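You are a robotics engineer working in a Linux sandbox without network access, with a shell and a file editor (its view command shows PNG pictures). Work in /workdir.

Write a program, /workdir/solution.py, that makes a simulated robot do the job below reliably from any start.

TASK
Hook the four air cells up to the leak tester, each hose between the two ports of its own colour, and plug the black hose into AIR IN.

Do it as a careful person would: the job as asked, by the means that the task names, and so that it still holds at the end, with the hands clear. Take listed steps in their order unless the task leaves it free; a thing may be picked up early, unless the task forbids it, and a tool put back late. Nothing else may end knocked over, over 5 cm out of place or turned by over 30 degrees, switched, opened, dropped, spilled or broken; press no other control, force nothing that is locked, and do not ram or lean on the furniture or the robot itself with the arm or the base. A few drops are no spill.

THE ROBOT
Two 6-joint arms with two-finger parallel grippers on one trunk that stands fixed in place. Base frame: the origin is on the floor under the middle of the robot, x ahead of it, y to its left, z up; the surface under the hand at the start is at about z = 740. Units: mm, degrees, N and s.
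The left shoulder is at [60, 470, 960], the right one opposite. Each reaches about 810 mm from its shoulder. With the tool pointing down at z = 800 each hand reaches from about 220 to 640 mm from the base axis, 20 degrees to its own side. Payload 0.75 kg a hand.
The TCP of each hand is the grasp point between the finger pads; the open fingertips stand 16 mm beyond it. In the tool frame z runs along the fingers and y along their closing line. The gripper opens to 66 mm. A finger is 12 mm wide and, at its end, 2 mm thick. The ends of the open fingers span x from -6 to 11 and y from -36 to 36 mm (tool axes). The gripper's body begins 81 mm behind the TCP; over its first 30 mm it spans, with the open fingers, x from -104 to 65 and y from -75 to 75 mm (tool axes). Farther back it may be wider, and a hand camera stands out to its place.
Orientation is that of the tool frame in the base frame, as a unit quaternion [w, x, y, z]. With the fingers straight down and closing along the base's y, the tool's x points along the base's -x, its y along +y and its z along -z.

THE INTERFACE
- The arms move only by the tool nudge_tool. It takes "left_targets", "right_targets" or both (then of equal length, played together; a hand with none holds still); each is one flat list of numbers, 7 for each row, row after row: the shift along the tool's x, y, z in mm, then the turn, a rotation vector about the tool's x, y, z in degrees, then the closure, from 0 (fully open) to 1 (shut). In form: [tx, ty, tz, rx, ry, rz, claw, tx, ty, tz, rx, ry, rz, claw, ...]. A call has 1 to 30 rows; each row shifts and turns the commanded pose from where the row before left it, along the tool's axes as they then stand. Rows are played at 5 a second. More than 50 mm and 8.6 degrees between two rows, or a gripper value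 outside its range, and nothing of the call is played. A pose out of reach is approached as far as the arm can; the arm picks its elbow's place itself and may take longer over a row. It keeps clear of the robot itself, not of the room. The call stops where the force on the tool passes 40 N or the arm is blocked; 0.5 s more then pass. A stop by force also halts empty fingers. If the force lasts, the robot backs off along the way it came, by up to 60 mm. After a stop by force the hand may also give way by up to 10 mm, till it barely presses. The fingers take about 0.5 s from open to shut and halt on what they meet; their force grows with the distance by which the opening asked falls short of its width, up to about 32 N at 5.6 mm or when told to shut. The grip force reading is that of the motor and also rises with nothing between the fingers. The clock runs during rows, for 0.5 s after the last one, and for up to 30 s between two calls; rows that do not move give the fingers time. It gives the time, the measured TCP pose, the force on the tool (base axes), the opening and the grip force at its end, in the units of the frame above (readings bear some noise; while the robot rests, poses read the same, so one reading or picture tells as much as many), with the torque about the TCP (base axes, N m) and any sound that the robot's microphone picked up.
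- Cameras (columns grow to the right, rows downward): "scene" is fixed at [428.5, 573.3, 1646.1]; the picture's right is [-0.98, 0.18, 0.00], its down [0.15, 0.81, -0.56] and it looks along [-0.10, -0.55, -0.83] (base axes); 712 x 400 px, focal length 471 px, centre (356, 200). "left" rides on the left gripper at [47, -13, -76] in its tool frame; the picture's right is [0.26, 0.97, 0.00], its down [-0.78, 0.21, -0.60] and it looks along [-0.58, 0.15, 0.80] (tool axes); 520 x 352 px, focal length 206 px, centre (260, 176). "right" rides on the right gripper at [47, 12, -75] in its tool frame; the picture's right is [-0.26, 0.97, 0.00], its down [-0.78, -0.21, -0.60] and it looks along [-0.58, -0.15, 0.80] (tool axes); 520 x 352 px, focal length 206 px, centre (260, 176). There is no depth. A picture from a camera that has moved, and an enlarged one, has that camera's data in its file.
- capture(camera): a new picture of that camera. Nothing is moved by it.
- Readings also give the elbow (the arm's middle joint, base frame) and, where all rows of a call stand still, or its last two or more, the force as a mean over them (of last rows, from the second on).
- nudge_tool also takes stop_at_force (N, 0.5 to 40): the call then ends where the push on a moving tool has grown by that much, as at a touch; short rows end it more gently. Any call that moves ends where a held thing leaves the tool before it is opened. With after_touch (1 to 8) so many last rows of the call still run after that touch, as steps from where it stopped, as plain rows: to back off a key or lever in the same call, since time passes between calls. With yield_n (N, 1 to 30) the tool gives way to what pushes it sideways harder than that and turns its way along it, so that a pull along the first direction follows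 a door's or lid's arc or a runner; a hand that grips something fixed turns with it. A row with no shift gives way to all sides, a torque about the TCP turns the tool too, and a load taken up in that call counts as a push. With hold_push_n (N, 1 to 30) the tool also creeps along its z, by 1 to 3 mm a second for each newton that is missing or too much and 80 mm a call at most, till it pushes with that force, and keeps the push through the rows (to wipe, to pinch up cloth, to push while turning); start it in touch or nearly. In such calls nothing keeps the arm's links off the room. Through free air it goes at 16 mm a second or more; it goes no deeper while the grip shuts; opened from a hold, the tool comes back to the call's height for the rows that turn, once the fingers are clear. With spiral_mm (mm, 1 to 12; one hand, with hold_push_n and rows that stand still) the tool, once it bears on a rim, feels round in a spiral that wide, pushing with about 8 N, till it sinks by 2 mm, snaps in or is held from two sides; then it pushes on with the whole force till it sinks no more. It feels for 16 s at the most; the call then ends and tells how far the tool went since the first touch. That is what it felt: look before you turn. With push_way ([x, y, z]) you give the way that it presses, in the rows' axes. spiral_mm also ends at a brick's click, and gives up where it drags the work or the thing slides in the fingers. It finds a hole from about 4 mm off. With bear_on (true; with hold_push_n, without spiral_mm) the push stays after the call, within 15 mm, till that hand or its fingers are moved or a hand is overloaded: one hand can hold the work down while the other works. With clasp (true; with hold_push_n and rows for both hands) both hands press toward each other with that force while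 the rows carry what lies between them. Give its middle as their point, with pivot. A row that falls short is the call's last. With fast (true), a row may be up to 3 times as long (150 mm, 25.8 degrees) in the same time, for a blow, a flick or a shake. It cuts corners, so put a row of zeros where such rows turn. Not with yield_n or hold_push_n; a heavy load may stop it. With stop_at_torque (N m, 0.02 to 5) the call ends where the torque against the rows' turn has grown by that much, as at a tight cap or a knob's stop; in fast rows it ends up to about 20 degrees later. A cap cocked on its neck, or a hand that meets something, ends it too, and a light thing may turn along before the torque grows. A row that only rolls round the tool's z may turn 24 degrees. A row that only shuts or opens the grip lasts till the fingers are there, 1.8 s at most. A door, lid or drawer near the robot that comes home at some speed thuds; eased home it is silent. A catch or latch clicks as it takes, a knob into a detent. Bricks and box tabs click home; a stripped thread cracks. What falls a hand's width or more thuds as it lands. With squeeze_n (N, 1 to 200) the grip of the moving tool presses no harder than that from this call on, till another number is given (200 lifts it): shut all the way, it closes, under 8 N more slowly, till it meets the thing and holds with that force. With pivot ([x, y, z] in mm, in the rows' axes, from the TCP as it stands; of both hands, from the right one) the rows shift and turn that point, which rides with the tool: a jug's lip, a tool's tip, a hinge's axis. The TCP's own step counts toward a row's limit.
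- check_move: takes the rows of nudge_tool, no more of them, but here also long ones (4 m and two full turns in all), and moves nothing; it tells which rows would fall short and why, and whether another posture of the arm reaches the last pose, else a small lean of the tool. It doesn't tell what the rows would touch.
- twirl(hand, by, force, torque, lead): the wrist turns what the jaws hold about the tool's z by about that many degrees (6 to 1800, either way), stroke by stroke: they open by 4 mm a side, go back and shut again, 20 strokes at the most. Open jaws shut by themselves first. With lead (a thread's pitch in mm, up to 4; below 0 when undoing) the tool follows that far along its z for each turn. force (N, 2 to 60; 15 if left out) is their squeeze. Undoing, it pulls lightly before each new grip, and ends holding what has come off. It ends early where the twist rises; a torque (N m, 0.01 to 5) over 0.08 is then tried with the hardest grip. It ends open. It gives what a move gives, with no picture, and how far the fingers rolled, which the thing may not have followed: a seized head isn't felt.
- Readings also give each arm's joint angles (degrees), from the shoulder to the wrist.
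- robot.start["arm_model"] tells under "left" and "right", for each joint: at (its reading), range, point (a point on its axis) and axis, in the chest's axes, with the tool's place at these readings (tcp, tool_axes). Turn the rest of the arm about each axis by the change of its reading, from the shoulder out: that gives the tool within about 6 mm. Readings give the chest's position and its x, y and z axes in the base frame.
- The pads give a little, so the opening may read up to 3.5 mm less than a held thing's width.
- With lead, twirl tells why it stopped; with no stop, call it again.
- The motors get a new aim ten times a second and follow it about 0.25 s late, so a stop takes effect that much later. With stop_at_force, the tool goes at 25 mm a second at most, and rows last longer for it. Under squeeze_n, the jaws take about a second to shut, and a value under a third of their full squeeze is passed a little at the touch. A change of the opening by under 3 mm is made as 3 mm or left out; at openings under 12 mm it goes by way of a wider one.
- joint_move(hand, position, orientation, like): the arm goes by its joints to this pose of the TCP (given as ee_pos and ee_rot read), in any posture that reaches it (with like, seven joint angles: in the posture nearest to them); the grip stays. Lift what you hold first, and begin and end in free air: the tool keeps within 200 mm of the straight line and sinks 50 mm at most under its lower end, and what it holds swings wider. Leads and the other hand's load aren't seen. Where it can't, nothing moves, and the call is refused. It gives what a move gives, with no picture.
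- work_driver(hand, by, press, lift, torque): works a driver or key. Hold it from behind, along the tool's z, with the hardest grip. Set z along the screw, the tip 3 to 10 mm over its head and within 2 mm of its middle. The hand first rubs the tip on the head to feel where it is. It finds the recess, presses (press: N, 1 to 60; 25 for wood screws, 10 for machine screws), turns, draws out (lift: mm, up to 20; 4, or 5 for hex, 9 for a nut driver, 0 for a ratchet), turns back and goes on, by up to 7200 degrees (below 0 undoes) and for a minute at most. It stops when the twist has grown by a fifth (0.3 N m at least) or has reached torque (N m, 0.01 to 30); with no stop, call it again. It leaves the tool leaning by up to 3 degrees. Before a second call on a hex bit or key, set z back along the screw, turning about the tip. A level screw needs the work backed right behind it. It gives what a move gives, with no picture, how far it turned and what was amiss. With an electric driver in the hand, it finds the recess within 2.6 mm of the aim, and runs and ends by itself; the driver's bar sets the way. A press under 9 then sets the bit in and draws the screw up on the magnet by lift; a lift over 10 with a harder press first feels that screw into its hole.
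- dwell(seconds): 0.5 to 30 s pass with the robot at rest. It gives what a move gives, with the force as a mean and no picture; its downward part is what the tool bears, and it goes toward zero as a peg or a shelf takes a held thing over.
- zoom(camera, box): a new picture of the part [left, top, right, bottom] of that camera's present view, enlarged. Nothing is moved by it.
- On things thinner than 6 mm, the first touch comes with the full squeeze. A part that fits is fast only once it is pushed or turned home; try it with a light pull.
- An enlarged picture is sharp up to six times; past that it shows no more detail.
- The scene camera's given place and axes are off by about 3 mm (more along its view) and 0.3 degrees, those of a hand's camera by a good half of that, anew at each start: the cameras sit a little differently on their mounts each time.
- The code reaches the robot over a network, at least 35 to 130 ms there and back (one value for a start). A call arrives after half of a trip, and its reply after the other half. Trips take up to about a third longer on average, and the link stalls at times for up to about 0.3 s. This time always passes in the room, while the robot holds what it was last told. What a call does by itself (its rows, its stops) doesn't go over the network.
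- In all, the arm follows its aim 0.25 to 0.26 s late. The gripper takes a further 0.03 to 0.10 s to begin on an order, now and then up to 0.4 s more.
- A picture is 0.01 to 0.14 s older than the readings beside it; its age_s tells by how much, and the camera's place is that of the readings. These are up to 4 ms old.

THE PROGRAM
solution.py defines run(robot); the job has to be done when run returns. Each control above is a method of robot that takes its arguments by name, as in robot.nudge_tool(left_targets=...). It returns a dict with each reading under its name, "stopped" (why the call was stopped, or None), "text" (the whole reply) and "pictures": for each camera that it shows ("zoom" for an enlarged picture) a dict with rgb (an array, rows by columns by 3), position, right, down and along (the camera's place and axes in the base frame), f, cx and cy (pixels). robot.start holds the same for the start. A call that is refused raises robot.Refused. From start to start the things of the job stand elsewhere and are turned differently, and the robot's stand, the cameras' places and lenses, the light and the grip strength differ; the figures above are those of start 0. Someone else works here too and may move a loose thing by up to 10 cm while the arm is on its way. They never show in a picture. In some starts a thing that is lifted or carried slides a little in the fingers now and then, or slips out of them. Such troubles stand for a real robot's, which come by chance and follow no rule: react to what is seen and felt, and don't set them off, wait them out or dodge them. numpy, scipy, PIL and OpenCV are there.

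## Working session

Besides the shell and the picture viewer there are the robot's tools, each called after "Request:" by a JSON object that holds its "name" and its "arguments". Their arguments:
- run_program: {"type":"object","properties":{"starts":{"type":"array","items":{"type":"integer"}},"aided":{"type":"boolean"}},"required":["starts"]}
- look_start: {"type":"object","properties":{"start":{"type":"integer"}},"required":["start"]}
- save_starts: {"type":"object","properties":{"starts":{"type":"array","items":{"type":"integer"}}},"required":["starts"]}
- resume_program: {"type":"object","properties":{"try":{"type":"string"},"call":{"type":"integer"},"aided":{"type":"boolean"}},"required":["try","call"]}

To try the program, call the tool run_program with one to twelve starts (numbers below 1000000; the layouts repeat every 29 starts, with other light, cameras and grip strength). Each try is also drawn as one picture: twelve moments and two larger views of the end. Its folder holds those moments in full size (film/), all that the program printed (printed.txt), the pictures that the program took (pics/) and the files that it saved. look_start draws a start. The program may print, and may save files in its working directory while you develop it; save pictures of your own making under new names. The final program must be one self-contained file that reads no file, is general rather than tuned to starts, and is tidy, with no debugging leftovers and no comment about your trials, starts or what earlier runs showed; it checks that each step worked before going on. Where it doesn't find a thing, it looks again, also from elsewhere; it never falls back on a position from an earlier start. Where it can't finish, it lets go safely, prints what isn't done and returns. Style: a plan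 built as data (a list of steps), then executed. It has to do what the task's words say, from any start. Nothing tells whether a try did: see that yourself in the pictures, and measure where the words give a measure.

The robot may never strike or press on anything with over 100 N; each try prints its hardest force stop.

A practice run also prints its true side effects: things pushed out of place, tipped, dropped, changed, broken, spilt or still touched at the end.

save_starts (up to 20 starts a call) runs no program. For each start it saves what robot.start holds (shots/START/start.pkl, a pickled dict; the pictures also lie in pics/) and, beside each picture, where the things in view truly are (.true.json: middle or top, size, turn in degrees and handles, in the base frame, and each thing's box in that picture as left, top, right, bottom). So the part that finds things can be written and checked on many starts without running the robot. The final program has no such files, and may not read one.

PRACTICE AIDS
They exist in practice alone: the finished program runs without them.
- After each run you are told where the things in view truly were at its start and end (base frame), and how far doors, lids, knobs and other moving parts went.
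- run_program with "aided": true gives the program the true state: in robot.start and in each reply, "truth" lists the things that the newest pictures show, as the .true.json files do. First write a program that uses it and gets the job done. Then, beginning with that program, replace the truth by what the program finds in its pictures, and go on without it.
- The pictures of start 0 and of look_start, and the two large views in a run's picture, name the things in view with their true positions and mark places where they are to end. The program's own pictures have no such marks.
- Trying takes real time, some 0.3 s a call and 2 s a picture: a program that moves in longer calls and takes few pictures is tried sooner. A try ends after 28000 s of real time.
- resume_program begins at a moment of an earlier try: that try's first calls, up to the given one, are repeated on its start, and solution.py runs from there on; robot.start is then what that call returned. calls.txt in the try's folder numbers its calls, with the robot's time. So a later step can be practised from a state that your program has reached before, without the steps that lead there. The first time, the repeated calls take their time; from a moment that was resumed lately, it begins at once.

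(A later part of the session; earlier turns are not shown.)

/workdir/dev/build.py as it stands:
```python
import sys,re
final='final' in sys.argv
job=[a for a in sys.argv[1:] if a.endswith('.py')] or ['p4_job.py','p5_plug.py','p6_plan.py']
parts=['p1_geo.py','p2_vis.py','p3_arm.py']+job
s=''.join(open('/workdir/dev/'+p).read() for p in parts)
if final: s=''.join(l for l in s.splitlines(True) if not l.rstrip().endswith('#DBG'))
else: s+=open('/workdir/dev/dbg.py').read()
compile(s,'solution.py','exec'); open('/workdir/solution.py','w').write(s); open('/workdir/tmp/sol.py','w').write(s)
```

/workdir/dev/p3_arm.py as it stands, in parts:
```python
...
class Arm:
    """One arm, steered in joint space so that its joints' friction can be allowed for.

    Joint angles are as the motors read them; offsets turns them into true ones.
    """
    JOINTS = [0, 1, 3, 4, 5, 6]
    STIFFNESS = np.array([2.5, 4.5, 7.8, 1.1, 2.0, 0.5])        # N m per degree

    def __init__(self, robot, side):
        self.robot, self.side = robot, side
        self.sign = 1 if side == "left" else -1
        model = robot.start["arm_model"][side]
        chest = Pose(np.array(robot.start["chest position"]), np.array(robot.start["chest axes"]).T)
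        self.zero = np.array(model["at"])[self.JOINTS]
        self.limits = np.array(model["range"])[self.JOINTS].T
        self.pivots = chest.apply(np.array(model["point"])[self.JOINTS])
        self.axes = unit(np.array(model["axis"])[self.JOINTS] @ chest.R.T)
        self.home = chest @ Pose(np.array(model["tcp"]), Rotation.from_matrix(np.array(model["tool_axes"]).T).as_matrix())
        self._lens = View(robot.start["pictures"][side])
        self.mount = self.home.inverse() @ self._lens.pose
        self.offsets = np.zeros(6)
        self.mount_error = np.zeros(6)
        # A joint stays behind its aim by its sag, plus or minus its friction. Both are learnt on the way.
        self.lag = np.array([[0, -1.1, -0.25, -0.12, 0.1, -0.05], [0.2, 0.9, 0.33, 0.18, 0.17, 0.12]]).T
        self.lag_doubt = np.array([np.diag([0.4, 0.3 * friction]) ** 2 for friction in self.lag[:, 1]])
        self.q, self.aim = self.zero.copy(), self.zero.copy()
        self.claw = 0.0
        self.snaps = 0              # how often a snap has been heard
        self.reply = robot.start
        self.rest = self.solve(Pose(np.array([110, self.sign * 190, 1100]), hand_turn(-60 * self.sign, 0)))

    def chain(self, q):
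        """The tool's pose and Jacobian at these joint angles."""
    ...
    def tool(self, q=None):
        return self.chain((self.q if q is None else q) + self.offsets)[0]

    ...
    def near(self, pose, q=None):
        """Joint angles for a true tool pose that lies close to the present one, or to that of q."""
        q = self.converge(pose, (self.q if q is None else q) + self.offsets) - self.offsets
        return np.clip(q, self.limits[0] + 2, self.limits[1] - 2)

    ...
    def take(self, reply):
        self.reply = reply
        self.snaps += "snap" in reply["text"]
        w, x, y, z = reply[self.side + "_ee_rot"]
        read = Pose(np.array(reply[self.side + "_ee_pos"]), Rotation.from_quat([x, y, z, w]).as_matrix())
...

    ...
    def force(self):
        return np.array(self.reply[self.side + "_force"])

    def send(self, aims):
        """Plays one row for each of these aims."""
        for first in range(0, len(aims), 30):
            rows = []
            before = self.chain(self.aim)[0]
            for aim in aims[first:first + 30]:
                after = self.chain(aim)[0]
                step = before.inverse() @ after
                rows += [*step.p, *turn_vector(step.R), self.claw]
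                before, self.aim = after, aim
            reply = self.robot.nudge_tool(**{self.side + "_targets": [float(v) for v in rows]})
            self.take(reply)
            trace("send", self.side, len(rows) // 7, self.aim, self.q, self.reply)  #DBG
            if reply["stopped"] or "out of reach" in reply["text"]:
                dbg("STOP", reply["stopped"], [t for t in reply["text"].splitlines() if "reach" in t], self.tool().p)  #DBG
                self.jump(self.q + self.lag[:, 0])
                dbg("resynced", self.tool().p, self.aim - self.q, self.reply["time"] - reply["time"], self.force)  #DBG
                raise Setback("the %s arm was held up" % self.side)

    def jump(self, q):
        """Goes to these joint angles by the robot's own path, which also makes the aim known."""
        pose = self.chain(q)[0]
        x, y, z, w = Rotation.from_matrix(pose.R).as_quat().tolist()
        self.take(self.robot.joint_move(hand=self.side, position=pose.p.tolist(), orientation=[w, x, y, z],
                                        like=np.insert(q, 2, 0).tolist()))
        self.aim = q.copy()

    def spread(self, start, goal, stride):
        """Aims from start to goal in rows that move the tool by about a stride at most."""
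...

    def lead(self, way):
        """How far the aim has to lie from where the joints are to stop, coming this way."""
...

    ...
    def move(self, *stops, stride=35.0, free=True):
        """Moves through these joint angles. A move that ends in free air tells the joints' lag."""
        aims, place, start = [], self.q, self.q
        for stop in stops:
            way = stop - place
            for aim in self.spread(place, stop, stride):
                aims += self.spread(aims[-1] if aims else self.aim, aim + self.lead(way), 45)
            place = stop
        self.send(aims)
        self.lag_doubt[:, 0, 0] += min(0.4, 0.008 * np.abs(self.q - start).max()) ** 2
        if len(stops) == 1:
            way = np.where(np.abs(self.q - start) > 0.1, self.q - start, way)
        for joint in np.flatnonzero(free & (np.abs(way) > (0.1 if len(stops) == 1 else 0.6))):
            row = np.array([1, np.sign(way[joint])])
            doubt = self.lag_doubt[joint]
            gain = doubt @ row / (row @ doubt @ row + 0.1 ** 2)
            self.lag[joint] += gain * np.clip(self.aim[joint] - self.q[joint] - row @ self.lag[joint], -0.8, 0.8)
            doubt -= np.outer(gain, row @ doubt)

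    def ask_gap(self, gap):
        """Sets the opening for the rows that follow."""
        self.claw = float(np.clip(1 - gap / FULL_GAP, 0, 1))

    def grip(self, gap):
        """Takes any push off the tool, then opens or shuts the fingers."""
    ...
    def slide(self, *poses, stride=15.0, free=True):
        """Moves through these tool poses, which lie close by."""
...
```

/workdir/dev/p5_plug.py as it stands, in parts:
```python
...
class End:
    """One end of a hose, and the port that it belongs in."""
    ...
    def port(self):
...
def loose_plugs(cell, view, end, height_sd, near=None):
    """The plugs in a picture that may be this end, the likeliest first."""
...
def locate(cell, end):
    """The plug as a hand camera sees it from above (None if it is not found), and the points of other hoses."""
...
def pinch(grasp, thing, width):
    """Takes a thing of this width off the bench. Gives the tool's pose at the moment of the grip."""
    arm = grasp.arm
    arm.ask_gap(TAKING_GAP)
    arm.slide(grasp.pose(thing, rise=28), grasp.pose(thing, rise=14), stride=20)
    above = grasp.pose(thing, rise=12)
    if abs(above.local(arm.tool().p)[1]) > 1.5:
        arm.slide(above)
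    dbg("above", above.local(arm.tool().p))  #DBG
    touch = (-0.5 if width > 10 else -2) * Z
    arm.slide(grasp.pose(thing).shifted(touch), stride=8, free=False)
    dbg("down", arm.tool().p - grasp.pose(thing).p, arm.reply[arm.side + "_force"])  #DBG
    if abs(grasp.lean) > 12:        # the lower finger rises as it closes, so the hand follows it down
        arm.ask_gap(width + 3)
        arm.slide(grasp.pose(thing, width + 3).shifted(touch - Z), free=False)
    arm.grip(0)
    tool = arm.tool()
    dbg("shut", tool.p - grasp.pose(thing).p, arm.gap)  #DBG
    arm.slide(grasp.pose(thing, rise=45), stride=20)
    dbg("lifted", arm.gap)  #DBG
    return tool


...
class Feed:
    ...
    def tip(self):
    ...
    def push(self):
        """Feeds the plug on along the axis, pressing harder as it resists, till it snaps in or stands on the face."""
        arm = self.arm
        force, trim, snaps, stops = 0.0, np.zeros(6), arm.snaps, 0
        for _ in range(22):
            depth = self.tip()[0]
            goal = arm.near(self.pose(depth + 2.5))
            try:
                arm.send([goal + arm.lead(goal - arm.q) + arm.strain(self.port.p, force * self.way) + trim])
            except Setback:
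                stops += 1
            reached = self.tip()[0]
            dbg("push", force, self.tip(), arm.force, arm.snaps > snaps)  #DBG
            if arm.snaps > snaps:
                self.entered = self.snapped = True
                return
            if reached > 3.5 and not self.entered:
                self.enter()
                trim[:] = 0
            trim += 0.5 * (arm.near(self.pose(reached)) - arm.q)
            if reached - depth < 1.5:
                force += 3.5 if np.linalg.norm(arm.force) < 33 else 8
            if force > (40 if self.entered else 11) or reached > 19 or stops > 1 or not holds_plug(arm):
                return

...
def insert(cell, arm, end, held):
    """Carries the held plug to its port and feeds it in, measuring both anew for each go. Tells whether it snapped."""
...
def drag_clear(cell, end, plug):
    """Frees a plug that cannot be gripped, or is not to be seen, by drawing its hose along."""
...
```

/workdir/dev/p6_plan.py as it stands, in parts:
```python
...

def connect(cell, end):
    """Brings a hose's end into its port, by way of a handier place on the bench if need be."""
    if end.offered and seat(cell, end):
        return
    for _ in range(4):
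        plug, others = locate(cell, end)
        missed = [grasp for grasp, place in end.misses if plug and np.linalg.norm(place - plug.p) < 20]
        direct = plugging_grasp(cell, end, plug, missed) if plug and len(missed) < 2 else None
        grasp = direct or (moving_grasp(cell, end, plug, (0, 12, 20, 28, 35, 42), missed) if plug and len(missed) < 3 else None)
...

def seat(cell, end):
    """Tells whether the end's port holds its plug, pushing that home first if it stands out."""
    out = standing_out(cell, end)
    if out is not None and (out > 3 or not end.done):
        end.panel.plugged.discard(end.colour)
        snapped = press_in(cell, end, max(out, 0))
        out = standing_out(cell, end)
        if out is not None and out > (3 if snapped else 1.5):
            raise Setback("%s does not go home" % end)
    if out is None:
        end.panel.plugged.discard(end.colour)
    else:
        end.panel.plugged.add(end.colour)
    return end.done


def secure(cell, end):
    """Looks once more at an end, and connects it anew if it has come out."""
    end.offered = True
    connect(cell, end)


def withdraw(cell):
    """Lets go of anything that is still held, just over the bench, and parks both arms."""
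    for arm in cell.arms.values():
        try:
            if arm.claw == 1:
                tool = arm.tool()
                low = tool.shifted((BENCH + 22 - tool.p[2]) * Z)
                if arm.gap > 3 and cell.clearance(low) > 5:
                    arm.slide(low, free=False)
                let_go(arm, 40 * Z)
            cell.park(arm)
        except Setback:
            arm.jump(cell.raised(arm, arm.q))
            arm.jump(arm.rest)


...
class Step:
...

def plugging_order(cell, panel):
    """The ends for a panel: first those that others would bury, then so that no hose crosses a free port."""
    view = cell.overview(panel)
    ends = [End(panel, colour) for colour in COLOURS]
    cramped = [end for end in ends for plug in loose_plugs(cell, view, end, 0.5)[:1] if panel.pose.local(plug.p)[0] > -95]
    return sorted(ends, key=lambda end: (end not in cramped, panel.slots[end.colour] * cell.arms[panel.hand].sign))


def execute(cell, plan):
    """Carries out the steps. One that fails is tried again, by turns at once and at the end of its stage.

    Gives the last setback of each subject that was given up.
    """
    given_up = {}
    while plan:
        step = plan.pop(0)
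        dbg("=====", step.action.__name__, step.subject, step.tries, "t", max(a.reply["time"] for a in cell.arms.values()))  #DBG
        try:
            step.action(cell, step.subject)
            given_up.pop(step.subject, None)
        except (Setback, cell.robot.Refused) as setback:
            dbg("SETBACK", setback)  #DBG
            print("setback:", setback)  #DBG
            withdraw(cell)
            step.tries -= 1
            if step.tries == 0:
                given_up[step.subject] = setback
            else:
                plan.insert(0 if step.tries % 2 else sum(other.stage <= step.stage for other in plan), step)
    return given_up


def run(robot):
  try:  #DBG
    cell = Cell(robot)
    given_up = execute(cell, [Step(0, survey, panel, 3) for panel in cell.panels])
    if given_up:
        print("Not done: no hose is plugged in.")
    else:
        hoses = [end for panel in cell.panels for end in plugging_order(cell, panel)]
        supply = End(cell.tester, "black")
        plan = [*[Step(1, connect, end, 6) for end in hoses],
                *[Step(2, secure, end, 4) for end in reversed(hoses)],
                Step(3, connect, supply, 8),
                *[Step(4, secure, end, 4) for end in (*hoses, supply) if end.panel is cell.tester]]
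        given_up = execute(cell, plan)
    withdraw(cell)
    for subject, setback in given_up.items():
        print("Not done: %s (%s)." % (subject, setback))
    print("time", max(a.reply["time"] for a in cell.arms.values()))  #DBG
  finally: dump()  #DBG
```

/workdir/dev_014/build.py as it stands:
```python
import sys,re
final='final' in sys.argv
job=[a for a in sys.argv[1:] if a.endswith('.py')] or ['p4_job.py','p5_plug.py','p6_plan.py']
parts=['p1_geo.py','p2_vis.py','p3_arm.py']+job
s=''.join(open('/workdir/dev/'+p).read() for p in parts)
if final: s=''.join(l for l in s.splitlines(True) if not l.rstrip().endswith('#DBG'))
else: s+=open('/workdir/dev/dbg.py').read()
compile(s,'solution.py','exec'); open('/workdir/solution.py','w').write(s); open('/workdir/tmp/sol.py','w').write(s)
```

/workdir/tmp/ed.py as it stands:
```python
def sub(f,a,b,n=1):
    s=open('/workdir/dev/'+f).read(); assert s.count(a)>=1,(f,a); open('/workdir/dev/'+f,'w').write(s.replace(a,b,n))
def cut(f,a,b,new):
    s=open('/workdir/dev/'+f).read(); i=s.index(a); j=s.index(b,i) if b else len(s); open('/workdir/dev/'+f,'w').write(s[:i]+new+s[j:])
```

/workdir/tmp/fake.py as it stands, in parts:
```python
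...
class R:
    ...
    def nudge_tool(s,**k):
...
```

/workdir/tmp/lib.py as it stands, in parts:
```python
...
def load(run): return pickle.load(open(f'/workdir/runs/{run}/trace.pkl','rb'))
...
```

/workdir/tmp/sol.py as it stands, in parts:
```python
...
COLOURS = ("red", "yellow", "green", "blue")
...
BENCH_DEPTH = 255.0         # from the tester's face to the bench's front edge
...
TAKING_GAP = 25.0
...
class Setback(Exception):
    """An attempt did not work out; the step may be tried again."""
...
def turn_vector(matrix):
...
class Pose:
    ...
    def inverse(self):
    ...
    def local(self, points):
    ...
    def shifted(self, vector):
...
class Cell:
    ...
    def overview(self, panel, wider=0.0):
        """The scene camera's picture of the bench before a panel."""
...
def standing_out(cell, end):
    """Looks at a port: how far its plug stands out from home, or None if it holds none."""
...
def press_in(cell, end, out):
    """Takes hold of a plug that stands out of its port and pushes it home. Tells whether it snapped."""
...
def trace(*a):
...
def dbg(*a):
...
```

```bash
cd /workdir && python3 - <<'E'
import sys; sys.path.insert(0,'tmp')
from ed import *
f='p3_arm.py'
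cut(f,"    def send(self, aims):","    def jump(",'''    def send(self, aims):
        """Plays these aims, one row each where they lie close enough together."""
        aims = [part for start, aim in zip([self.aim, *aims], aims) for part in self.spread(start, aim, 45)]
        for first in range(0, len(aims), 30):
            batch = aims[first:first + 30]
            poses = [self.chain(aim)[0] for aim in (self.aim, *batch)]
            steps = [before.inverse() @ after for before, after in zip(poses, poses[1:])]
            rows = [float(value) for step in steps for value in (*step.p, *turn_vector(step.R), self.claw)]
            reply = self.robot.nudge_tool(**{self.side + "_targets": rows})
            self.aim = batch[-1]
            self.take(reply)
            trace("send", self.side, len(rows) // 7, self.aim, self.q, self.reply)  #DBG
            if reply["stopped"] or "out of reach" in reply["text"]:
                dbg("STOP", reply["stopped"], [t for t in reply["text"].splitlines() if "reach" in t], self.tool().p)  #DBG
                self.held_up()

    def held_up(self):
        """Brings the aim back to where the arm is and gives up the move."""
        self.jump(self.q + self.SAG)
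        dbg("resynced", self.tool().p, self.aim - self.q, self.force)  #DBG
        raise Setback("the %s arm was held up" % self.side)

''')
sub(f,"""        # N m per degree
""","""        # N m per degree
    SAG = np.array([0, -1.1, -0.25, -0.12, 0.1, -0.05])
    FRICTION = np.array([0.2, 0.9, 0.33, 0.18, 0.17, 0.12])
""")
sub(f,"np.array([[0, -1.1, -0.25, -0.12, 0.1, -0.05], [0.2, 0.9, 0.33, 0.18, 0.17, 0.12]]).T","np.column_stack([self.SAG, self.FRICTION])")
sub(f,"for friction in self.lag[:, 1]]","for friction in self.FRICTION]")
sub(f,"self.jump(self.q + self.SAG)","self.jump(self.q + self.lag[:, 0])")
sub(f,"""            for aim in self.spread(place, stop, stride):
                aims += self.spread(aims[-1] if aims else self.aim, aim + self.lead(way), 45)
            place = stop
        self.send(aims)
""","""            aims += [aim + self.lead(way) for aim in self.spread(place, stop, stride)]
            place = stop
        self.send(aims)
        if np.linalg.norm(self.tool().p - self.tool(place).p) > 22:
            dbg("ASTRAY", self.tool().p, self.tool(place).p)  #DBG
            self.held_up()
""")
sub(f,"""            doubt -= np.outer(gain, row @ doubt)
""","""            doubt -= np.outer(gain, row @ doubt)
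        self.lag = np.column_stack([np.clip(self.lag[:, 0], self.SAG - 1.3, self.SAG + 1.3),
                                    np.clip(self.lag[:, 1], 0.3 * self.FRICTION, 2.5 * self.FRICTION)])
""")
f='p5_plug.py'
cut(f,"    touch = (-0.5","    arm.grip(0)\n    tool",'''    gaps = (TAKING_GAP, width + 3) if abs(grasp.lean) > 12 else (TAKING_GAP,)
    for gap in gaps:        # the lower finger of a leaning hand rises as it closes, so the hand follows it down
        arm.ask_gap(gap)
        for sink in (2, 4.5):
            pose = grasp.pose(thing, gap).shifted(-sink * Z)
            arm.slide(pose, stride=8, free=False)
            dbg("down", sink, arm.tool().p - grasp.pose(thing, gap).p, arm.force)  #DBG
            if arm.tool().p[2] > pose.p[2] + 1.2 or arm.force[2] > 14:
                break
''')
sub(f,'''        force, trim, snaps, stops = 0.0, np.zeros(6), arm.snaps, 0
        for _ in range(22):
            depth = self.tip()[0]
            goal = arm.near(self.pose(depth + 2.5))
''','''        force, trim, snaps, stops = 0.0, np.zeros(6), arm.snaps, 0
        for _ in range(24):
            depth = self.tip()[0]
            goal = arm.near(self.pose(depth + (2.5 if force < 7 else 1.5)))
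''')
sub(f,"force += 3.5 if np.linalg.norm(arm.force) < 33 else 8","force += 3.5 if np.linalg.norm(arm.force) < 35 else 7")

f='p6_plan.py'
cut(f,"def plugging_order","def execute(",'''def make_plan(cell):
    """The steps of the job. Ends that others would bury go first, the rest so that no hose crosses a free port."""
    hoses, overhanging = [], []
    for panel in cell.panels:
        view = cell.overview(panel)
        ends = [End(panel, colour) for colour in COLOURS]
        depths = {end: -panel.pose.local(plug.p)[0] for end in ends for plug in loose_plugs(cell, view, end, 0.5)[:1]}
        overhanging += [end for end in ends if depths.get(end, np.inf) > BENCH_DEPTH]
        hoses += sorted(ends, key=lambda end: (depths.get(end, np.inf) > 95,
                                               panel.slots[end.colour] * cell.arms[panel.hand].sign))
    supply = End(cell.tester, "black")
    return [*[Step(1, bring_in, end, 3) for end in overhanging],
            *[Step(2, connect, end, 6) for end in hoses],
            *[Step(3, secure, end, 4) for end in reversed(hoses)],
            Step(4, connect, supply, 8),
            *[Step(5, secure, end, 4) for end in (*hoses, supply) if end.panel is cell.tester]]


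''')
cut(f,"        hoses = [end for panel in cell.panels for end in plugging_order","    withdraw(cell)\n    for subject","        given_up = execute(cell, make_plan(cell))\n")
sub(f,"def connect(cell, end):",'''def bring_in(cell, end):
    """Draws an end back that hangs over the bench's edge, where it might take its hose down."""
    for _ in range(3):
        plug, _ = locate(cell, end)
        if plug and end.panel.pose.local(plug.p)[0] > -BENCH_DEPTH:
            return
        drag_clear(cell, end, plug)


def connect(cell, end):''')
E
python3 dev/build.py; python3 - <<'E'
import json,glob,numpy as np
for n in range(29):
    L=json.load(open(glob.glob(f'/workdir/shots/{n}/pics/*scene*.true.json')[0]))['things']
    bh=[t for t in L if t['name']=='black hose'][0]; cs=np.array(bh['corners']); out=cs[cs[:,2].argmax()]
    d=sorted((round(out[0]+8-t['centre'][0]),round(t['centre'][2])) for t in L if 'plug' in t['name'])
    print(n,d[-2:],end='; ')
E
```

```text
0 [(216, 748), (236, 748)]; 1 [(205, 748), (298, 712)]; 2 [(185, 748), (250, 748)]; 3 [(191, 748), (229, 748)]; 4 [(186, 748), (206, 748)]; 5 [(173, 748), (197, 748)]; 6 [(170, 748), (201, 748)]; 7 [(205, 748), (222, 748)]; 8 [(216, 748), (232, 748)]; 9 [(176, 748), (199, 748)]; 10 [(209, 748), (228, 748)]; 11 [(200, 748), (225, 748)]; 12 [(202, 748), (202, 748)]; 13 [(225, 748), (232, 748)]; 14 [(172, 748), (223, 748)]; 15 [(191, 748), (228, 748)]; 16 [(186, 748), (206, 748)]; 17 [(204, 748), (227, 748)]; 18 [(203, 748), (222, 748)]; 19 [(172, 748), (179, 748)]; 20 [(206, 748), (232, 748)]; 21 [(183, 748), (221, 748)]; 22 [(203, 748), (205, 748)]; 23 [(223, 748), (227, 748)]; 24 [(164, 748), (175, 748)]; 25 [(224, 748), (228, 748)]; 26 [(172, 748), (175, 748)]; 27 [(202, 748), (208, 748)]; 28 [(215, 748), (222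, 748)]; 
```

Request:
{"name": "run_program", "arguments": {"starts": [1]}}

```text
start 1: the program ran to its end; ended at 624 s after 545 calls; force stops 2, the hardest at 40 N; side effects: none; picture: runs/017_start1/film.png
truly, at the start (base frame, mm): green hose middle [358.0, -68.0, 744.0]; green hose plug middle [433.0, 237.0, 748.0], turned 159.0 degrees; green hose plug middle [357.0, -380.0, 748.0], turned 7.0 degrees; red hose middle [394.0, -73.0, 744.0]; red hose plug middle [264.0, 186.0, 712.0], turned -91.0 degrees; red hose plug middle [378.0, -376.0, 748.0], turned 162.0 degrees; blue hose middle [485.0, -192.0, 744.0]; blue hose plug middle [533.0, 118.0, 748.0], turned -179.0 degrees; blue hose plug middle [448.0, -505.0, 748.0], turned 179.0 degrees; yellow hose middle [491.0, -114.0, 743.0]; yellow hose plug middle [455.0, 200.0, 748.0], turned 5.0 degrees; yellow hose plug middle [530.0, -426.0, 748.0], turned -11.0 degrees; black hose middle [427.0, 327.0, 746.0]; black hose plug middle [478.0, 269.0, 748.0], turned 56.0 degrees
truly, at the end (base frame, mm): green hose middle [428.0, -167.0, 760.0]; green hose plug middle [553.0, 47.0, 785.0], turned -75.0 degrees; green hose plug middle [552.0, -381.0, 785.0], turned -88.0 degrees; red hose middle [491.0, -11.0, 770.0]; red hose plug middle [553.0, 163.0, 785.0], turned 88.0 degrees; red hose plug middle [553.0, -213.0, 785.0], turned 87.0 degrees; blue hose middle [427.0, -111.0, 758.0]; blue hose plug middle [553.0, -11.0, 785.0], turned 83.0 degrees; blue hose plug middle [553.0, -297.0, 785.0], turned -89.0 degrees; yellow hose middle [401.0, -40.0, 754.0]; yellow hose plug middle [553.0, 105.0, 785.0], turned 87.0 degrees; yellow hose plug middle [553.0, -129.0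, 785.0], turned -85.0 degrees; black hose middle [461.0, 279.0, 758.0]; black hose plug middle [553.0, 221.0, 785.0], turned 89.0 degrees
setback: the green hose's plug for the tester is not in the fingers
time 624.1
```

```bash
cd /workdir; cp solution.py tmp/sol_017.py; grep -v "^  pic\|^cal\|^seek\|^above\|^lifted" runs/017_start1/dbg.txt | cut -c1-130 | sed 's/  */ /g' | head -230
```

```text
===== survey the tester 3 t 2.60
===== survey the rack 3 t 30.00
===== bring_in the red hose's plug for the tester 3 t 76.30
DRAG [317.63 134.76 743. ] left 0 0 180 [118.6 -49.06 0. ]
down 2 [ 0.3 1.04 -0.8 ] [-8.6 10.1 7.6]
down 4.50 [ 0.36 0.69 -0.92] [-2. 4.7 16.5]
shut [ 0.47 1.1 -0.71] 3.00
===== connect the blue hose's plug for the tester 6 t 111.10
GRASP left 0 -28 0 move ease 4.77
down 2 [ 0.58 -1.32 -1.11] [-13.5 10.3 8.2]
down 4.50 [ 1.65 -1.94 -1.03] [-8.5 7.8 8.7]
down 2 [ 0.7 -1.54 -1.31] [ 5.4 -7.5 7.4]
down 4.50 [ 0.7 -1.44 -1.21] [-4.5 1.3 9.3]
shut [ 1.33 -2.05 -2.46] 14.40
lay [383.12 194.83 747.83] 90.00
GRASP left 40 0 0.00 direct ease 18.81
refit 0.83 [0.19 0.81 1.88]
down 2 [ 1.12 -0.56 1.18] [-12. 13.8 12.7]
shut [ 2.2 -1.36 2.26] 14.60
port [ 1.33 -0.99 -0.41] roll -24 room 8.35
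held 0.93 1 [-0.97 -0.28 15.32] was [-1.11 0. 17.54] yaw 0.24 tilt 44.54 gap 14.60
align -10 [-8.83 0.81 -0.86] [0. 0.] [-9.4 13.4 6.4]
align -6.50 [-6.33 -0.13 -1.12] [0. 0.] [-9.2 12.4 5.2]
align -3.50 [-3.09 -0.68 -0.78] [0. 0.] [-9.7 12.3 7.1]
align -3 [-3.33 0.53 -1.8 ] [0. 0.] [ 11.1 -13.7 -10.2]
align -3 [-2.49 -1.42 1.95] [0. 0.] [-0.7 3.3 -3.1]
align -2.50 [-2.18 0.95 -0.8 ] [0. 0.] [ 4.5 -7.4 -4.5]
push 0.00 [ 1.43 0.52 -0.2 ] [-12.7 12.4 10.5] False
push 0.00 [3.3 0.1 0.29] [-14.7 16.3 9.1] False
push 0.00 [3.68 0.1 0.28] [-15. 16.8 9.1] False
push 3.50 [5.42 0.16 0.34] [-14.3 13.5 7.7] False
push 3.50 [6.2 0.31 0.31] [-16.6 14.1 7.7] False
push 7.00 [7.31 0.35 0.09] [-18.9 10.8 8.1] False
push 10.50 [8.5 0.58 0.01] [-25.1 17.2 9.7] False
push 14.00 [10.22 0.65 0.14] [-24.2 9.8 7. ] False
push 14.00 [11.48 0.81 -0.03] [-24.2 10. 8.7] False
push 17.50 [12.98 0.98 -0.2 ] [-29.4 13.4 10. ] True
seat blue 0.66 [ 0.07 -0.13 0.01] [ 1.59 -0.13 -1.33]
===== connect the green hose's plug for the tester 6 t 185.70
GRASP left 34 0 0.00 direct ease 14.93
down 2 [ 2.65 -1.07 10.6 ] [-13.8 11.2 18.8]
shut [ 5.61 -3.57 16.02] 0.00
SETBACK the green hose's plug for the tester is not in the fingers
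===== connect the green hose's plug for the tester 5 t 213.30
GRASP left 40 -10 0.00 direct ease 9.97
down 2 [ 3.38 -1.49 4.91] [-16.7 14.8 15.4]
shut [ 5.16 -0.91 5.6 ] 14.60
port [ 1.48 -0.42 -0.94] roll -12 room 16.54
held 0.89 1 [-0.24 -0.55 24.13] was [-0.74 0. 24.76] yaw -2.70 tilt 41.37 gap 14.60
align -10 [-9.03 0.4 -0.63] [0. 0.] [-7.4 9.4 5. ]
align -6.50 [-6. -0.28 0.27] [0. 0.] [-9.9 11.8 3.8]
align -3.50 [-3.51 -0.79 -0.13] [0. 0.] [-8.8 10.8 4.6]
align -3 [-2.4 0.09 0.4 ] [0. 0.] [ 10.6 -14.8 -7.1]
push 0.00 [ 0.17 0.3 -1.84] [-10.2 13.7 3.8] False
push 0.00 [ 0.85 -0.54 -1.3 ] [-13.8 14.8 6.6] False
push 3.50 [ 3.58 -0.15 -0.16] [-16.2 15.5 3.6] False
push 3.50 [ 4.16 0. -0.75] [-17.4 13.3 5.8] False
push 7.00 [ 6.4 0.06 -0.22] [-8.4 -1. 3. ] False
push 7.00 [ 6.79 -0. -0.26] [-19.5 14.3 6.4] False
push 10.50 [ 7.4 0.23 -0.45] [-20.4 9.1 4.5] False
push 14.00 [ 8.7 -0.03 -0.81] [-28.3 15.3 6.6] False
push 17.50 [ 9.59 0.04 -0.75] [-31. 11.4 6.4] False
push 21.00 [12.69 0.29 0.46] [-25.9 6.2 6. ] True
seat green 0.62 [ 0.08 -0.29 -0.07] [ 1.56 0.05 -0.99]
===== connect the yellow hose's plug for the tester 6 t 253.40
GRASP left 34 -10 0.00 direct ease 13.77
down 2 [0.95 0.09 0.23] [-16. 14.9 9.2]
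shut [ 2.43 -0.22 1.09] 14.60
port [ 0.93 -0.09 -0.99] roll 0 room 29.45
held 0.97 1 [-1.09 -0.28 17.57] was [-1.73 0. 18.53] yaw 0.36 tilt 34.02 gap 14.60
align -10 [-8.79 -0.2 -0.75] [0. 0.] [-10.6 11.4 3.2]
align -6.50 [-6.47 0.01 -0.15] [0. 0.] [-11.6 12.2 3. ]
align -3.50 [-2.59 0.55 -0.44] [0. 0.] [-10.9 9.5 5.5]
align -3 [-3.39 0.89 -1.05] [0. 0.] [ 13.1 -13.4 -7.3]
align -3 [-3.31 0.88 -0.74] [0. 0.] [-7.4 9.6 3.8]
align -2.50 [-2.39 0.13 -0.46] [0. 0.] [-11.5 11.5 2.8]
push 0.00 [-0.07 -0.17 0.36] [-11.3 11.7 3.8] False
push 0.00 [ 1.42 -0.35 0.83] [-12.9 13.9 4.6] False
push 3.50 [ 3.97 -0.1 0.85] [-12.3 7.7 5.6] False
push 3.50 [5.97 0.03 0.61] [-17.5 13.4 4.8] False
push 3.50 [ 6.23 -0.12 0.63] [-21. 14.7 5.6] False
push 7.00 [ 7.03 -0.11 0.2 ] [ 0.8 -11. 1.2] False
push 10.50 [7.24 0.12 0.09] [-25.7 12.5 4. ] False
push 14.00 [8.03 0.26 0.16] [-24.9 8.8 2.4] False
push 17.50 [10.58 0.51 0.51] [-26.9 7.7 2.2] False
push 17.50 [12.49 0.84 0.35] [-29.3 10.2 2.2] True
seat yellow 0.71 [-0.63 0.31 0.13] [ 1.16 0.01 -0.67]
===== connect the red hose's plug for the tester 6 t 297.40
GRASP left 34 -10 0.00 direct ease 6.30
down 2 [ 0.97 -1.14 0.44] [-15.1 17.3 10.2]
shut [ 3.45 -1.52 1.98] 14.60
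port [ 1.32 0.12 -1.44] roll 12 room 34.28
held 0.73 1 [-4. -0.35 20.06] was [-3.99 0. 21.01] yaw -0.71 tilt 33.00 gap 14.60
align -10 [-11.16 -0.36 -2.7 ] [0. 0.] [-9.1 9.6 4.8]
align -6.50 [-6.61 0.16 -1.63] [0. 0.] [-10.9 10.6 4.3]
align -3.50 [-3.05 -0.03 -0.19] [0. 0.] [-11.7 11.5 3.7]
push 0.00 [-0.65 0.22 -0.32] [-10.5 11. 2.9] False
push 0.00 [ 1.34 -0.18 -0.95] [-9.6 7.9 4.9] False
push 0.00 [ 2.27 -0.12 -1.05] [-13.9 11.5 3.8] False
push 3.50 [ 3.42 -0.09 -0.95] [-11.3 4.6 4.5] False
push 7.00 [ 5.69 0.01 -0.73] [ 8.8 -17.4 -9.2] False
push 7.00 [ 6.13 0. -0.66] [-22.4 11.5 5.8] False
push 10.50 [ 6.83 0.2 -0.87] [-23.5 8.6 5.7] False
push 14.00 [ 7.03 0.3 -1.07] [-25.4 9.4 8.6] False
push 17.50 [ 7.39 0.1 -1.05] [-32.5 11.6 7.9] False
push 24.50 [13.17 0.67 0.52] [-27.8 6.3 4. ] True
seat red 0.67 [-0.03 0.44 -0.06] [0. 0. 0.]
===== connect the yellow hose's plug for the rack 6 t 347.60
GRASP right 40 10 0.00 direct ease 8.85
down 2 [ 0.15 -1.15 -0.05] [-15.2 -6.1 12.5]
shut [ 0.94 -1.75 0.34] 14.60
port [-0.17 0.11 0.43] roll 0 room 23.28
held 0.98 1 [ 0.15 -0.38 17.68] was [ 0.34 -0. 19.74] yaw -0.60 tilt 40.01 gap 14.60
align -10 [-9.11 -3. -0.76] [0. 0.] [-10.7 -10.5 5.3]
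align -6.50 [-7.17 -0.14 0.09] [0. 0.] [ -9.5 -11.1 4. ]
align -3.50 [-2.6 -1.34 0.02] [0. 0.] [ -9.5 -12.1 5.1]
align -3 [-2.31 0.59 0.08] [0. 0.] [-6.1 -6.5 3.7]
push 0.00 [ 0.08 0.41 -1.03] [-9.9 -8.7 4.9] False
push 0.00 [ 1.52 0.21 -0.44] [-10.5 -8.6 5.3] False
push 3.50 [ 3.01 0.04 -0.57] [-15.8 -12.3 3.9] False
push 7.00 [5.34 0.12 0.39] [-9.9 -2.8 -0.5] False
push 7.00 [6.8 0.09 0.67] [-20.3 -12.9 6.2] False
push 10.50 [7.71 0.03 0.74] [-24.4 -10.8 6.2] False
push 14.00 [8.84 0.06 0.34] [-15.4 3.1 6.2] False
push 17.50 [10.81 -0.26 0.43] [-27.5 -9.4 3.5] False
push 17.50 [12.47 -0.2 0.17] [-26.5 -11.5 3.5] True
seat yellow 0.67 [-0.12 -0. 0.29] [-0.04 -0.27 0.26]
===== connect the red hose's plug for the rack 6 t 389.50
GRASP right 40 0 0.00 direct ease 18.81
down 2 [2.19 1.93 3.44] [-9.8 -6.8 16.8]
shut [2.68 2.44 4.14] 14.60
port [-0.18 0.22 0.24] roll -12 room 26.24
held 0.96 1 [ 1.96 -0.39 16.99] was [-0.53 -0. 22.01] yaw 0.06 tilt 38.06 gap 14.60
align -10 [-10.62 -0.61 -0.67] [0. 0.] [-10.3 -7.6 4.7]
align -6.50 [-6.92 -0.35 -0.3 ] [0. 0.] [-11.2 -9. 4.2]
align -3.50 [-3.11 0.75 -0.57] [0. 0.] [-10.4 -9.3 4.7]
align -3 [-2.98 0.24 -0.58] [0. 0.] [ 3.5 2.1 -0.8]
push 0.00 [0.69 0.91 1. ] [-9.5 -8.9 4.2] False
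push 0.00 [2.82 0.18 0.45] [-14.8 -9.6 7.2] False
push 0.00 [5.28 0.29 0.32] [-15.4 -10. 7.9] False
push 0.00 [6.44 0.1 0.41] [-16.1 -9.3 8. ] False
push 3.50 [ 7.88 0.29 -0.13] [-21.6 -11.9 8.8] False
push 7.00 [ 8.31 0.31 -0.4 ] [-24.8 -11.2 8.3] False
push 10.50 [ 8.72 0.11 -0.22] [-8.1 5.6 -7.8] False
push 14.00 [11.6 0.1 -0.16] [-15.9 0.3 4.2] False
push 14.00 [12.28 0. -0.21] [-27.1 -11.4 4.5] True
seat red 0.66 [-0.68 0.12 0.09] [-0.07 0.16 0.12]
===== connect the blue hose's plug for the rack 6 t 431.10
GRASP right 40 0 0.00 direct ease 7.50
down 2 [ 2.68 0.27 -0.17] [-12.5 -4.6 9.2]
shut [4.18 1.08 0.5 ] 14.60
port [-0.22 -0.15 0.04] roll -24 room 33.80
held 0.70 5 [-2.34 -0.36 16.93] was [-2.64 -0. 19.76] yaw 0.14 tilt 39.88 gap 14.60
align -10 [-10.09 0.45 -0.87] [0. 0.] [-9.8 -6.3 5.8]
align -6.50 [-6.35 -0.1 -1.15] [0. 0.] [-9.6 -5.7 4.3]
align -3.50 [-3.5 -1.96 -0.97] [0. 0.] [-9.5 -8.3 5.5]
align -3 [-2.43 -0.33 2.3 ] [0. 0.] [ 9.4 6.1 -8.1]
align -3 [-4.74 -0.27 -0.99] [0. 0.] [ 0.7 -0.8 4.5]
align -2.50 [-2.29 -0.86 -0.35] [0. 0.] [-9.8 -7.9 4.9]
push 0.00 [ 1.44 -0.24 -0.44] [-8.1 -5.8 5.8] False
push 0.00 [ 3.18 0.4 -0.52] [-13.4 -6.5 6.9] False
push 0.00 [ 3.81 0.39 -0.39] [-14.4 -8.1 6.9] False
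push 3.50 [ 6.47 0.06 -0.41] [-14.7 -6.7 5.5] False
push 3.50 [ 6.76 -0. -0.31] [-18.9 -7.8 6.5] False
push 7.00 [ 7.15 -0.16 -0.3 ] [-21.7 -7.1 7.5] False
push 10.50 [ 8.55 0.12 -0.49] [-21.9 -4.4 8.2] False
push 14.00 [ 8.91 0.03 -0.57] [-28.4 -9.3 8.1] False
push 17.50 [ 8.97 -0.14 -0.44] [-30. -5.9 8. ] False
push 21.00 [11.42 -0.22 -0.55] [-29.6 -7.8 8. ] False
push 21.00 [13.34 0.18 -0.35] [-32.6 -11.1 7.2] True
seat blue 0.63 [-0.16 -0.01 0.06] [ 0.07 -0.47 -0.03]
===== connect the green hose's plug for the rack 6 t 476.70
GRASP right 40 0 0.00 direct ease 18.81
down 2 [ 0.01 0.49 -0.15] [-7.8 -6.9 14.7]
shut [-0.3 0.89 0.05] 14.40
port [-0.08 -0.27 -0.23] roll -36 room 35.36
held 0.88 1 [-1.68 -0.45 15.53] was [-2.06 0. 17.76] yaw -0.28 tilt 41.06 gap 14.40
align -10 [-9.47 0.7 1.04] [0. 0.] [-7.9 -3.8 1.5]
align -6.50 [-4.47 -0.77 1.15] [0. 0.] [-8.5 -2.4 6.5]
align -3.50 [-3.07 -1.26 -0.02] [0. 0.] [-9. -3.9 5.4]
align -3 [-3.5 -0.94 -0.4 ] [0. 0.] [-8.8 -6. 4.9]
align -3 [-1.68 -0.09 1.84] [0. 0.] [ 8.7 6.9 -10.2]
align -2.50 [-2.2 -0.04 0.1 ] [0. 0.] [-8.9 -5.8 6.2]
push 0.00 [ 0.34 -0.64 -0.6 ] [-10.3 -4.7 6.5] False
push 0.00 [ 2.54 -0.04 -0.55] [-12.8 -5.2 6.9] False
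push 0.00 [ 3.24 0.08 -0.61] [-13.1 -3.8 6.9] False
push 3.50 [ 4.44 -0.02 -0.49] [-14.9 -6. 8.8] False
push 7.00 [ 6.36 0.04 -0.43] [-14.9 -2.1 7.9] False
push 7.00 [ 6.69 -0.01 -0.51] [-19.6 -4.7 7.8] False
push 10.50 [ 7.42 -0.32 -0.33] [-22.9 -4.4 8.6] False
push 14.00 [ 7.93 -0.26 -0.36] [-22.5 -2.2 8.5] False
push 17.50 [ 8.38 -0.29 -0.52] [-29.3 -5.4 7.1] False
push 21.00 [10.19 -0.2 -0.37] [-28.1 -3.2 7.4] False
push 21.00 [11.54 -0.11 -0.38] [-27.6 -6.9 6.2] True
seat green 0.59 [-0.96 -0.27 0.4 ] [-0.27 -0.68 -0.19]
===== secure the green hose's plug for the rack 4 t 521.60
seat green 0.58 [-1.25 -0.22 0.36] [-0.11 -1.12 -0.53]
===== secure the blue hose's plug for the rack 4 t 523.30
seat blue 0.59 [-0.05 -0.09 0.18] [-0.08 -0.39 -0.35]
===== secure the red hose's plug for the rack 4 t 525.50
seat red 0.64 [-1.07 0.22 0.08] [-0.19 -0.36 0.04]
===== secure the yellow hose's plug for the rack 4 t 527.80
seat yellow 0.66 [-0.5 -0.18 0.17] [-0.16 -0.21 0.34]
===== secure the red hose's plug for the tester 4 t 530.10
seat red 0.65 [-0.61 0.18 0.12] [ 0.84 0.16 -1.13]
===== secure the yellow hose's plug for the tester 4 t 538.80
seat yellow 0.73 [-0.41 0.05 0.01] [ 0.28 -0.1 -0.05]
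===== secure the green hose's plug for the tester 4 t 540.90
seat green 0.66 [-0.57 -0.09 0.32] [ 1.05 0.24 -1.27]
===== secure the blue hose's plug for the tester 4 t 543.00
seat blue 0.69 [-0.03 -0.1 0.07] [ 1.05 -0.06 -1.2 ]
===== connect the black hose's plug for the tester 8 t 545.10
GRASP left 40 0 0.00 direct ease 17.20
down 2 [-3.26 -1.92 -0.03] [-17.2 9.4 19.5]
shut [-3.08 -2.41 0.39] 14.30
port [ 1.87 0.02 -1.38] roll 12 room 26.84
held 0.68 5 [-4.16 -0.23 18.5 ] was [-3.79 0. 19.7 ] yaw -1.16 tilt 37.80 gap 14.20
align -10 [-8.38 -1.48 2.94] [0. 0.] [-0.1 -0.8 -8.3]
align -6.50 [-6.9 0.39 -0.46] [0. 0.] [-8.8 6.6 4.8]
align -3.50 [-3.87 0.06 -1.8 ] [0. 0.] [-10.8 8.7 3.4]
align -3 [-2.32 -2.17 3.02] [0. 0.] [ 1.4 -1.4 -7.3]
align -3 [-4.54 1.04 -1.03] [0. 0.] [ 1.7 -1.6 4.1]
align -2.50 [-3.28 -1.36 -0.89] [0. 0.] [-7. 5.5 4.6]
push 0.00 [-1.95 -0.32 -2.31] [-1.9 0.9 4.3] False
push 3.50 [ 2.61 -0.17 2.31] [-0.8 -1.6 -7.8] False
push 3.50 [ 5.57 -1. 2.13] [-15.4 8.1 8.7] False
push 3.50 [ 7.08 -0.39 -0.58] [-16.5 9.8 4.3] False
push 3.50 [ 7.89 -0.51 1.03] [-8.9 3.4 -7.9] False
push 7.00 [ 8.22 -0.51 1.17] [ 3.5 -12.2 -8.1] False
push 10.50 [ 8.82 -0.49 1.1 ] [-3.4 -9.3 -7.7] False
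```

```bash
cd /workdir; grep -v "^  pic\|^cal\|^seek\|^above\|^lifted" runs/017_start1/dbg.txt | cut -c1-170 | sed 's/  */ /g' | tail -n +231; cat > tmp/t34.py <<'E'
import sys; sys.path.insert(0,'tmp')
from lib import *
T=load(sys.argv[1]); t0,t1=float(sys.argv[2]),float(sys.argv[3]); prev=None
for e in T:
    if e[0]=='send' and t0<=e[5]['time']<=t1:
        if prev is not None: print('%.1f'%e[5]['time'],e[1][0],e[2],'dq',e[4]-prev,'aim-q',e[3]-e[4],np.round(e[5][e[1]+'_force']))
        prev=e[4]
E
python3 tmp/t34.py 017_start1 560 590 | sed 's/  */ /g'
```

```text
push 14.00 [ 8.99 -0.42 1.05] [-22. 5.1 4.9] False
push 17.50 [ 9.46 -0.34 0.94] [-29.6 10.2 3.6] False
push 21.00 [ 9.93 -0.23 1.08] [-32.5 8.4 2.3] False
push 24.50 [10.72 -0.11 1.23] [-34.7 7.8 3.8] False
STOP stopped in row 1 (left hand): the force on the tool passed its limit at 40 N (the readings are from after the stop); the commanded pose is now the measured one [] [5
resynced [529.18 216.1 796.14] [ 0.27 -1.45 0.04 -0.75 -0.12 0.84] [ 5.7 -3.8 -2.9]
push 31.50 [11.31 -0.79 1.2 ] [ 5.7 -3.8 -2.9] False
push 35.00 [13.39 0.04 1.57] [-30.8 -2. -8.8] False
STOP stopped in row 1 (left hand): the force on the tool passed its limit at 40 N (the readings are from after the stop); the commanded pose is now the measured one [] [5
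resynced [530.73 216.11 796.42] [ 0.24 -1.44 0.01 -0.74 -0.13 0.8 ] [ 1.6 -0.1 -0.4]
push 35.00 [12.92 -0.87 1.66] [ 1.6 -0.1 -0.4] False
seat black 0.63 [-1.62 -0.35 0.04] [ 2.04 0.17 -1.34]
held 0.38 5 [-4.12 -0.02 12.32] was [-1.53 0. 13.84] yaw -0.01 tilt 43.72 gap 14.60
push 0.00 [11.05 1.17 -4.14] [-17.7 9.5 9.1] False
push 3.50 [11.42 0.9 -3.89] [-5.9 -3.9 -4.8] False
push 7.00 [11.52 0.9 -3.99] [-4.5 -7.4 -2.4] False
push 10.50 [12.3 1.13 -3.95] [-7.1 -7.2 -5.4] False
push 14.00 [13.11 1.13 -4.03] [-18.1 -0.1 4.9] True
seat black 0.49 [-0.29 0.24 0.08] [ 2.15 0.27 -2. ]
===== secure the blue hose's plug for the tester 4 t 608.10
seat blue 0.65 [-0.46 0.05 -0.04] [ 1.05 -0.15 -1.1 ]
===== secure the green hose's plug for the tester 4 t 611.60
seat green 0.63 [-0.72 -0.04 0.49] [ 1.42 0.13 -1.34]
===== secure the yellow hose's plug for the tester 4 t 613.70
seat yellow 0.72 [-0.02 0.23 -0.01] [0. 0. 0.]
===== secure the red hose's plug for the tester 4 t 615.80
seat red 0.65 [-0.8 0.19 0.29] [ 1.4 0.29 -1.39]
===== secure the black hose's plug for the tester 4 t 617.80
seat black 0.53 [-0.28 0.16 0.08] [ 1.86 0.25 -1.6 ]
561.0 l 2 dq [ 0.6 2. -1.09 -2.14 1.51 3.09] aim-q [ 0.12 0.58 -0.55 -2.37 0.48 2.42] [-17. 9. 20.]
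561.8 l 1 dq [ 0.06 0.02 0.01 -0.53 0.16 0.7 ] aim-q [ 0.35 -1.4 0.18 -0.06 -0.24 0.33] [ 6. -1. -3.]
562.8 l 1 dq [-0.19 -0.13 0.09 -0.42 -0.44 0.45] aim-q [ 0.54 -1.27 0.09 0.36 0.19 -0.12] [ 6. -3. -0.]
563.9 l 3 dq [ -0.1 -8.26 1.11 15.88 -1.26 -17.76] aim-q [ 0.08 -2.1 0.08 -0.18 -0.05 0.38] [ 9. -7. -10.]
565.8 l 6 dq [ 4.58 2.46 -21.25 40.92 18.84 -47.99] aim-q [ 0.35 -0.96 -0.05 -0.49 -0.15 0.61] [-8. 8. 0.]
566.5 l 1 dq [ 0.02 -0. -0.04 0.05 0.04 -0.04] aim-q [ 0.33 -0.96 -0.01 -0.54 -0.19 0.65] [-7. 7. -1.]
567.9 l 1 dq [ 0. 0.02 -0.08 0.06 0.04 -0.08] aim-q [ 0.33 -0.97 0.07 -0.6 -0.23 0.73] [-6. 7. 0.]
569.9 l 6 dq [ 0.46 10.79 -2.51 -8.45 -3.29 11.86] aim-q [ 0.14 -0.25 -0.45 -0.94 -0.31 1.04] [-10. 7. 5.]
570.7 l 1 dq [-0.51 -0.47 -0.76 -0.26 -0.54 -0.95] aim-q [ 0.23 -2.61 -0.44 -0.7 0.02 0.8 ] [-0. -1. -8.]
571.5 l 1 dq [-0.18 0.64 -0.49 0.13 0.29 -0.23] aim-q [ 0.15 -0.09 -0.65 -0.24 0.3 0.58] [-9. 7. 5.]
572.2 l 1 dq [-0.22 0.53 -0.75 0.23 0.01 -0.36] aim-q [ 0.1 -0.32 -0.59 -0.02 0.15 0.24] [-11. 9. 3.]
573.2 l 1 dq [-0.08 -0.48 -0.48 1.27 0.01 -1.32] aim-q [ 0.12 -2.53 -0.23 -1.11 0.1 1.31] [ 1. -1. -7.]
573.9 l 1 dq [ 0.02 0.23 0.66 -0.94 0.02 1.08] aim-q [ 0.1 -0.04 0.12 -0.5 0.05 0.62] [ 2. -2. 4.]
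574.9 l 1 dq [-0.03 0.22 -0.84 1.38 0.15 -1.56] aim-q [ 0.07 -0.2 -0.14 -1.63 -0.23 1.83] [-7. 6. 5.]
575.6 l 1 dq [-0.11 0.3 0. -0.84 -0.11 0.73] aim-q [ 0.02 -0.34 0.34 -0.89 -0.33 1.06] [-2. 1. 4.]
576.4 l 1 dq [-0.39 -0.25 -0.45 0.01 -0.17 -0.3 ] aim-q [-0.06 -2.9 -0.27 -1.12 -0.22 1.08] [-1. -2. -8.]
577.1 l 1 dq [-0.13 0.43 -0.75 0.17 0.14 -0.54] aim-q [-0.32 -0.04 -0.6 -0.68 0.11 0.53] [-15. 8. 9.]
577.9 l 1 dq [-0.19 0.54 -0.65 0.69 0.17 -0.87] aim-q [-0.29 -0.44 -0.91 -0.23 0.28 -0.09] [-16. 10. 4.]
578.6 l 1 dq [-0.08 -0.04 -0.64 1.45 0.47 -1.18] aim-q [-0.31 -3.06 -0.58 -1.4 -0.16 0.64] [-9. 3. -8.]
579.4 l 1 dq [ 0.04 0.03 0.12 -0.64 -0.04 0.39] aim-q [-0.66 -3.33 0.38 -1.81 -0.8 0.81] [ 4. -12. -8.]
580.2 l 1 dq [-0.18 -0.12 0.28 -0.37 -0.6 0.15] aim-q [-0.87 -3.39 -0.51 -1.96 -0.42 0.59] [-3. -9. -8.]
580.9 l 1 dq [ 0.04 0.05 0.04 -0.39 0.04 0.25] aim-q [-1.16 -0.85 -1.21 -1.7 0.04 0.2 ] [-22. 5. 5.]
581.7 l 1 dq [-0.05 0.1 -0.32 0.53 0.27 -1.14] aim-q [-1.54 -1.08 -1.14 -2.35 -0.17 1.16] [-30. 10. 4.]
582.4 l 1 dq [-0.09 -0.01 -0.08 0.22 -0.11 0.11] aim-q [-1.81 -1.56 -1.27 -2.9 -0.56 1.5 ] [-32. 8. 2.]
583.3 l 1 dq [ 0.02 0.11 -0.05 -0.48 0.04 0.66] aim-q [-2.03 -1.39 -1.44 -2.96 -0.21 1.02] [-35. 8. 4.]
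584.4 l 1 dq [ 0.02 0.1 -0.19 0.03 0.08 -0.66] aim-q [-2.93 -1.67 -1.73 -3.28 -0.45 1.22] [-1. 2. 0.]
586.1 l 2 dq [-0.29 -0.01 0.14 -0.74 -0.59 0.94] aim-q [-3.06 -3.18 -2.12 -2.67 -0.29 0.24] [-31. -2. -9.]
587.1 l 1 dq [ 0.1 0.03 -0.16 0.33 0.16 -0.52] aim-q [-3.26 -1.54 -2.74 -2.06 0.29 -0.18] [-2. 3. 0.]
588.6 l 1 dq [ 0.03 0.01 -0.03 0.03 0.06 0.1 ] aim-q [ 0.27 -1.43 -0.01 -0.71 -0.07 0.9 ] [ 6. -4. -3.]
589.8 l 1 dq [ 0.18 0. 0.01 -0.14 0.07 0.52] aim-q [ 0.09 -1.43 -0.02 -0.57 -0.13 0.38] [ 4. -3. -2.]
```

```bash
cd /workdir && python3 - <<'E'
import sys; sys.path.insert(0,'tmp')
from ed import *
f='p6_plan.py'
cut(f,"def seat(","def secure(",'''def seat(cell, end):
    """Tells whether the end's port holds its plug. One that stands out, or was not heard to snap, is pushed home."""
    for pushes in range(4):
        out = standing_out(cell, end)
        if out is not None and (out < 3 and end.done or out < 1.5 and pushes > 1):
            end.panel.plugged.add(end.colour)
            return True
        end.panel.plugged.discard(end.colour)
        if out is None:
            return False
        if press_in(cell, end, max(out, 0)):
            end.panel.plugged.add(end.colour)
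    raise Setback("%s does not go home" % end)


''')
sub(f,'''            print("setback:", setback)  #DBG
''','')
E
python3 dev/build.py; cat > tmp/st.py <<'E'
import sys,glob,re
for d in sorted(glob.glob('/workdir/runs/%s_*'%sys.argv[1]),key=lambda d:int(d.split('start')[-1])):
    try: L=open(d+'/dbg.txt').read().splitlines()
    except FileNotFoundError: continue
    c=lambda p:sum(l.startswith(p) for l in L)
    print(d.split('/')[-1],'grasps',c('GRASP'),'lay',c('lay'),'drag',c('DRAG'),'ports',c('port '),'pecks',c('align -10'),'snaps',sum(l.startswith('push') and l.endswith('True') for l in L),'stops',c('STOP'),'astray',c('ASTRAY'),'maxF',max([float(l.split()[1]) for l in L if l.startswith('push')]+[0]))
    for i,l in enumerate(L):
        if l.startswith(('SETBACK','STOP','ASTRAY')): print('     ',i+1,re.sub(r'\(the readings.*one','',l).replace("hose's plug for the ",'')[:120])
E
```

```text
(no output)
```

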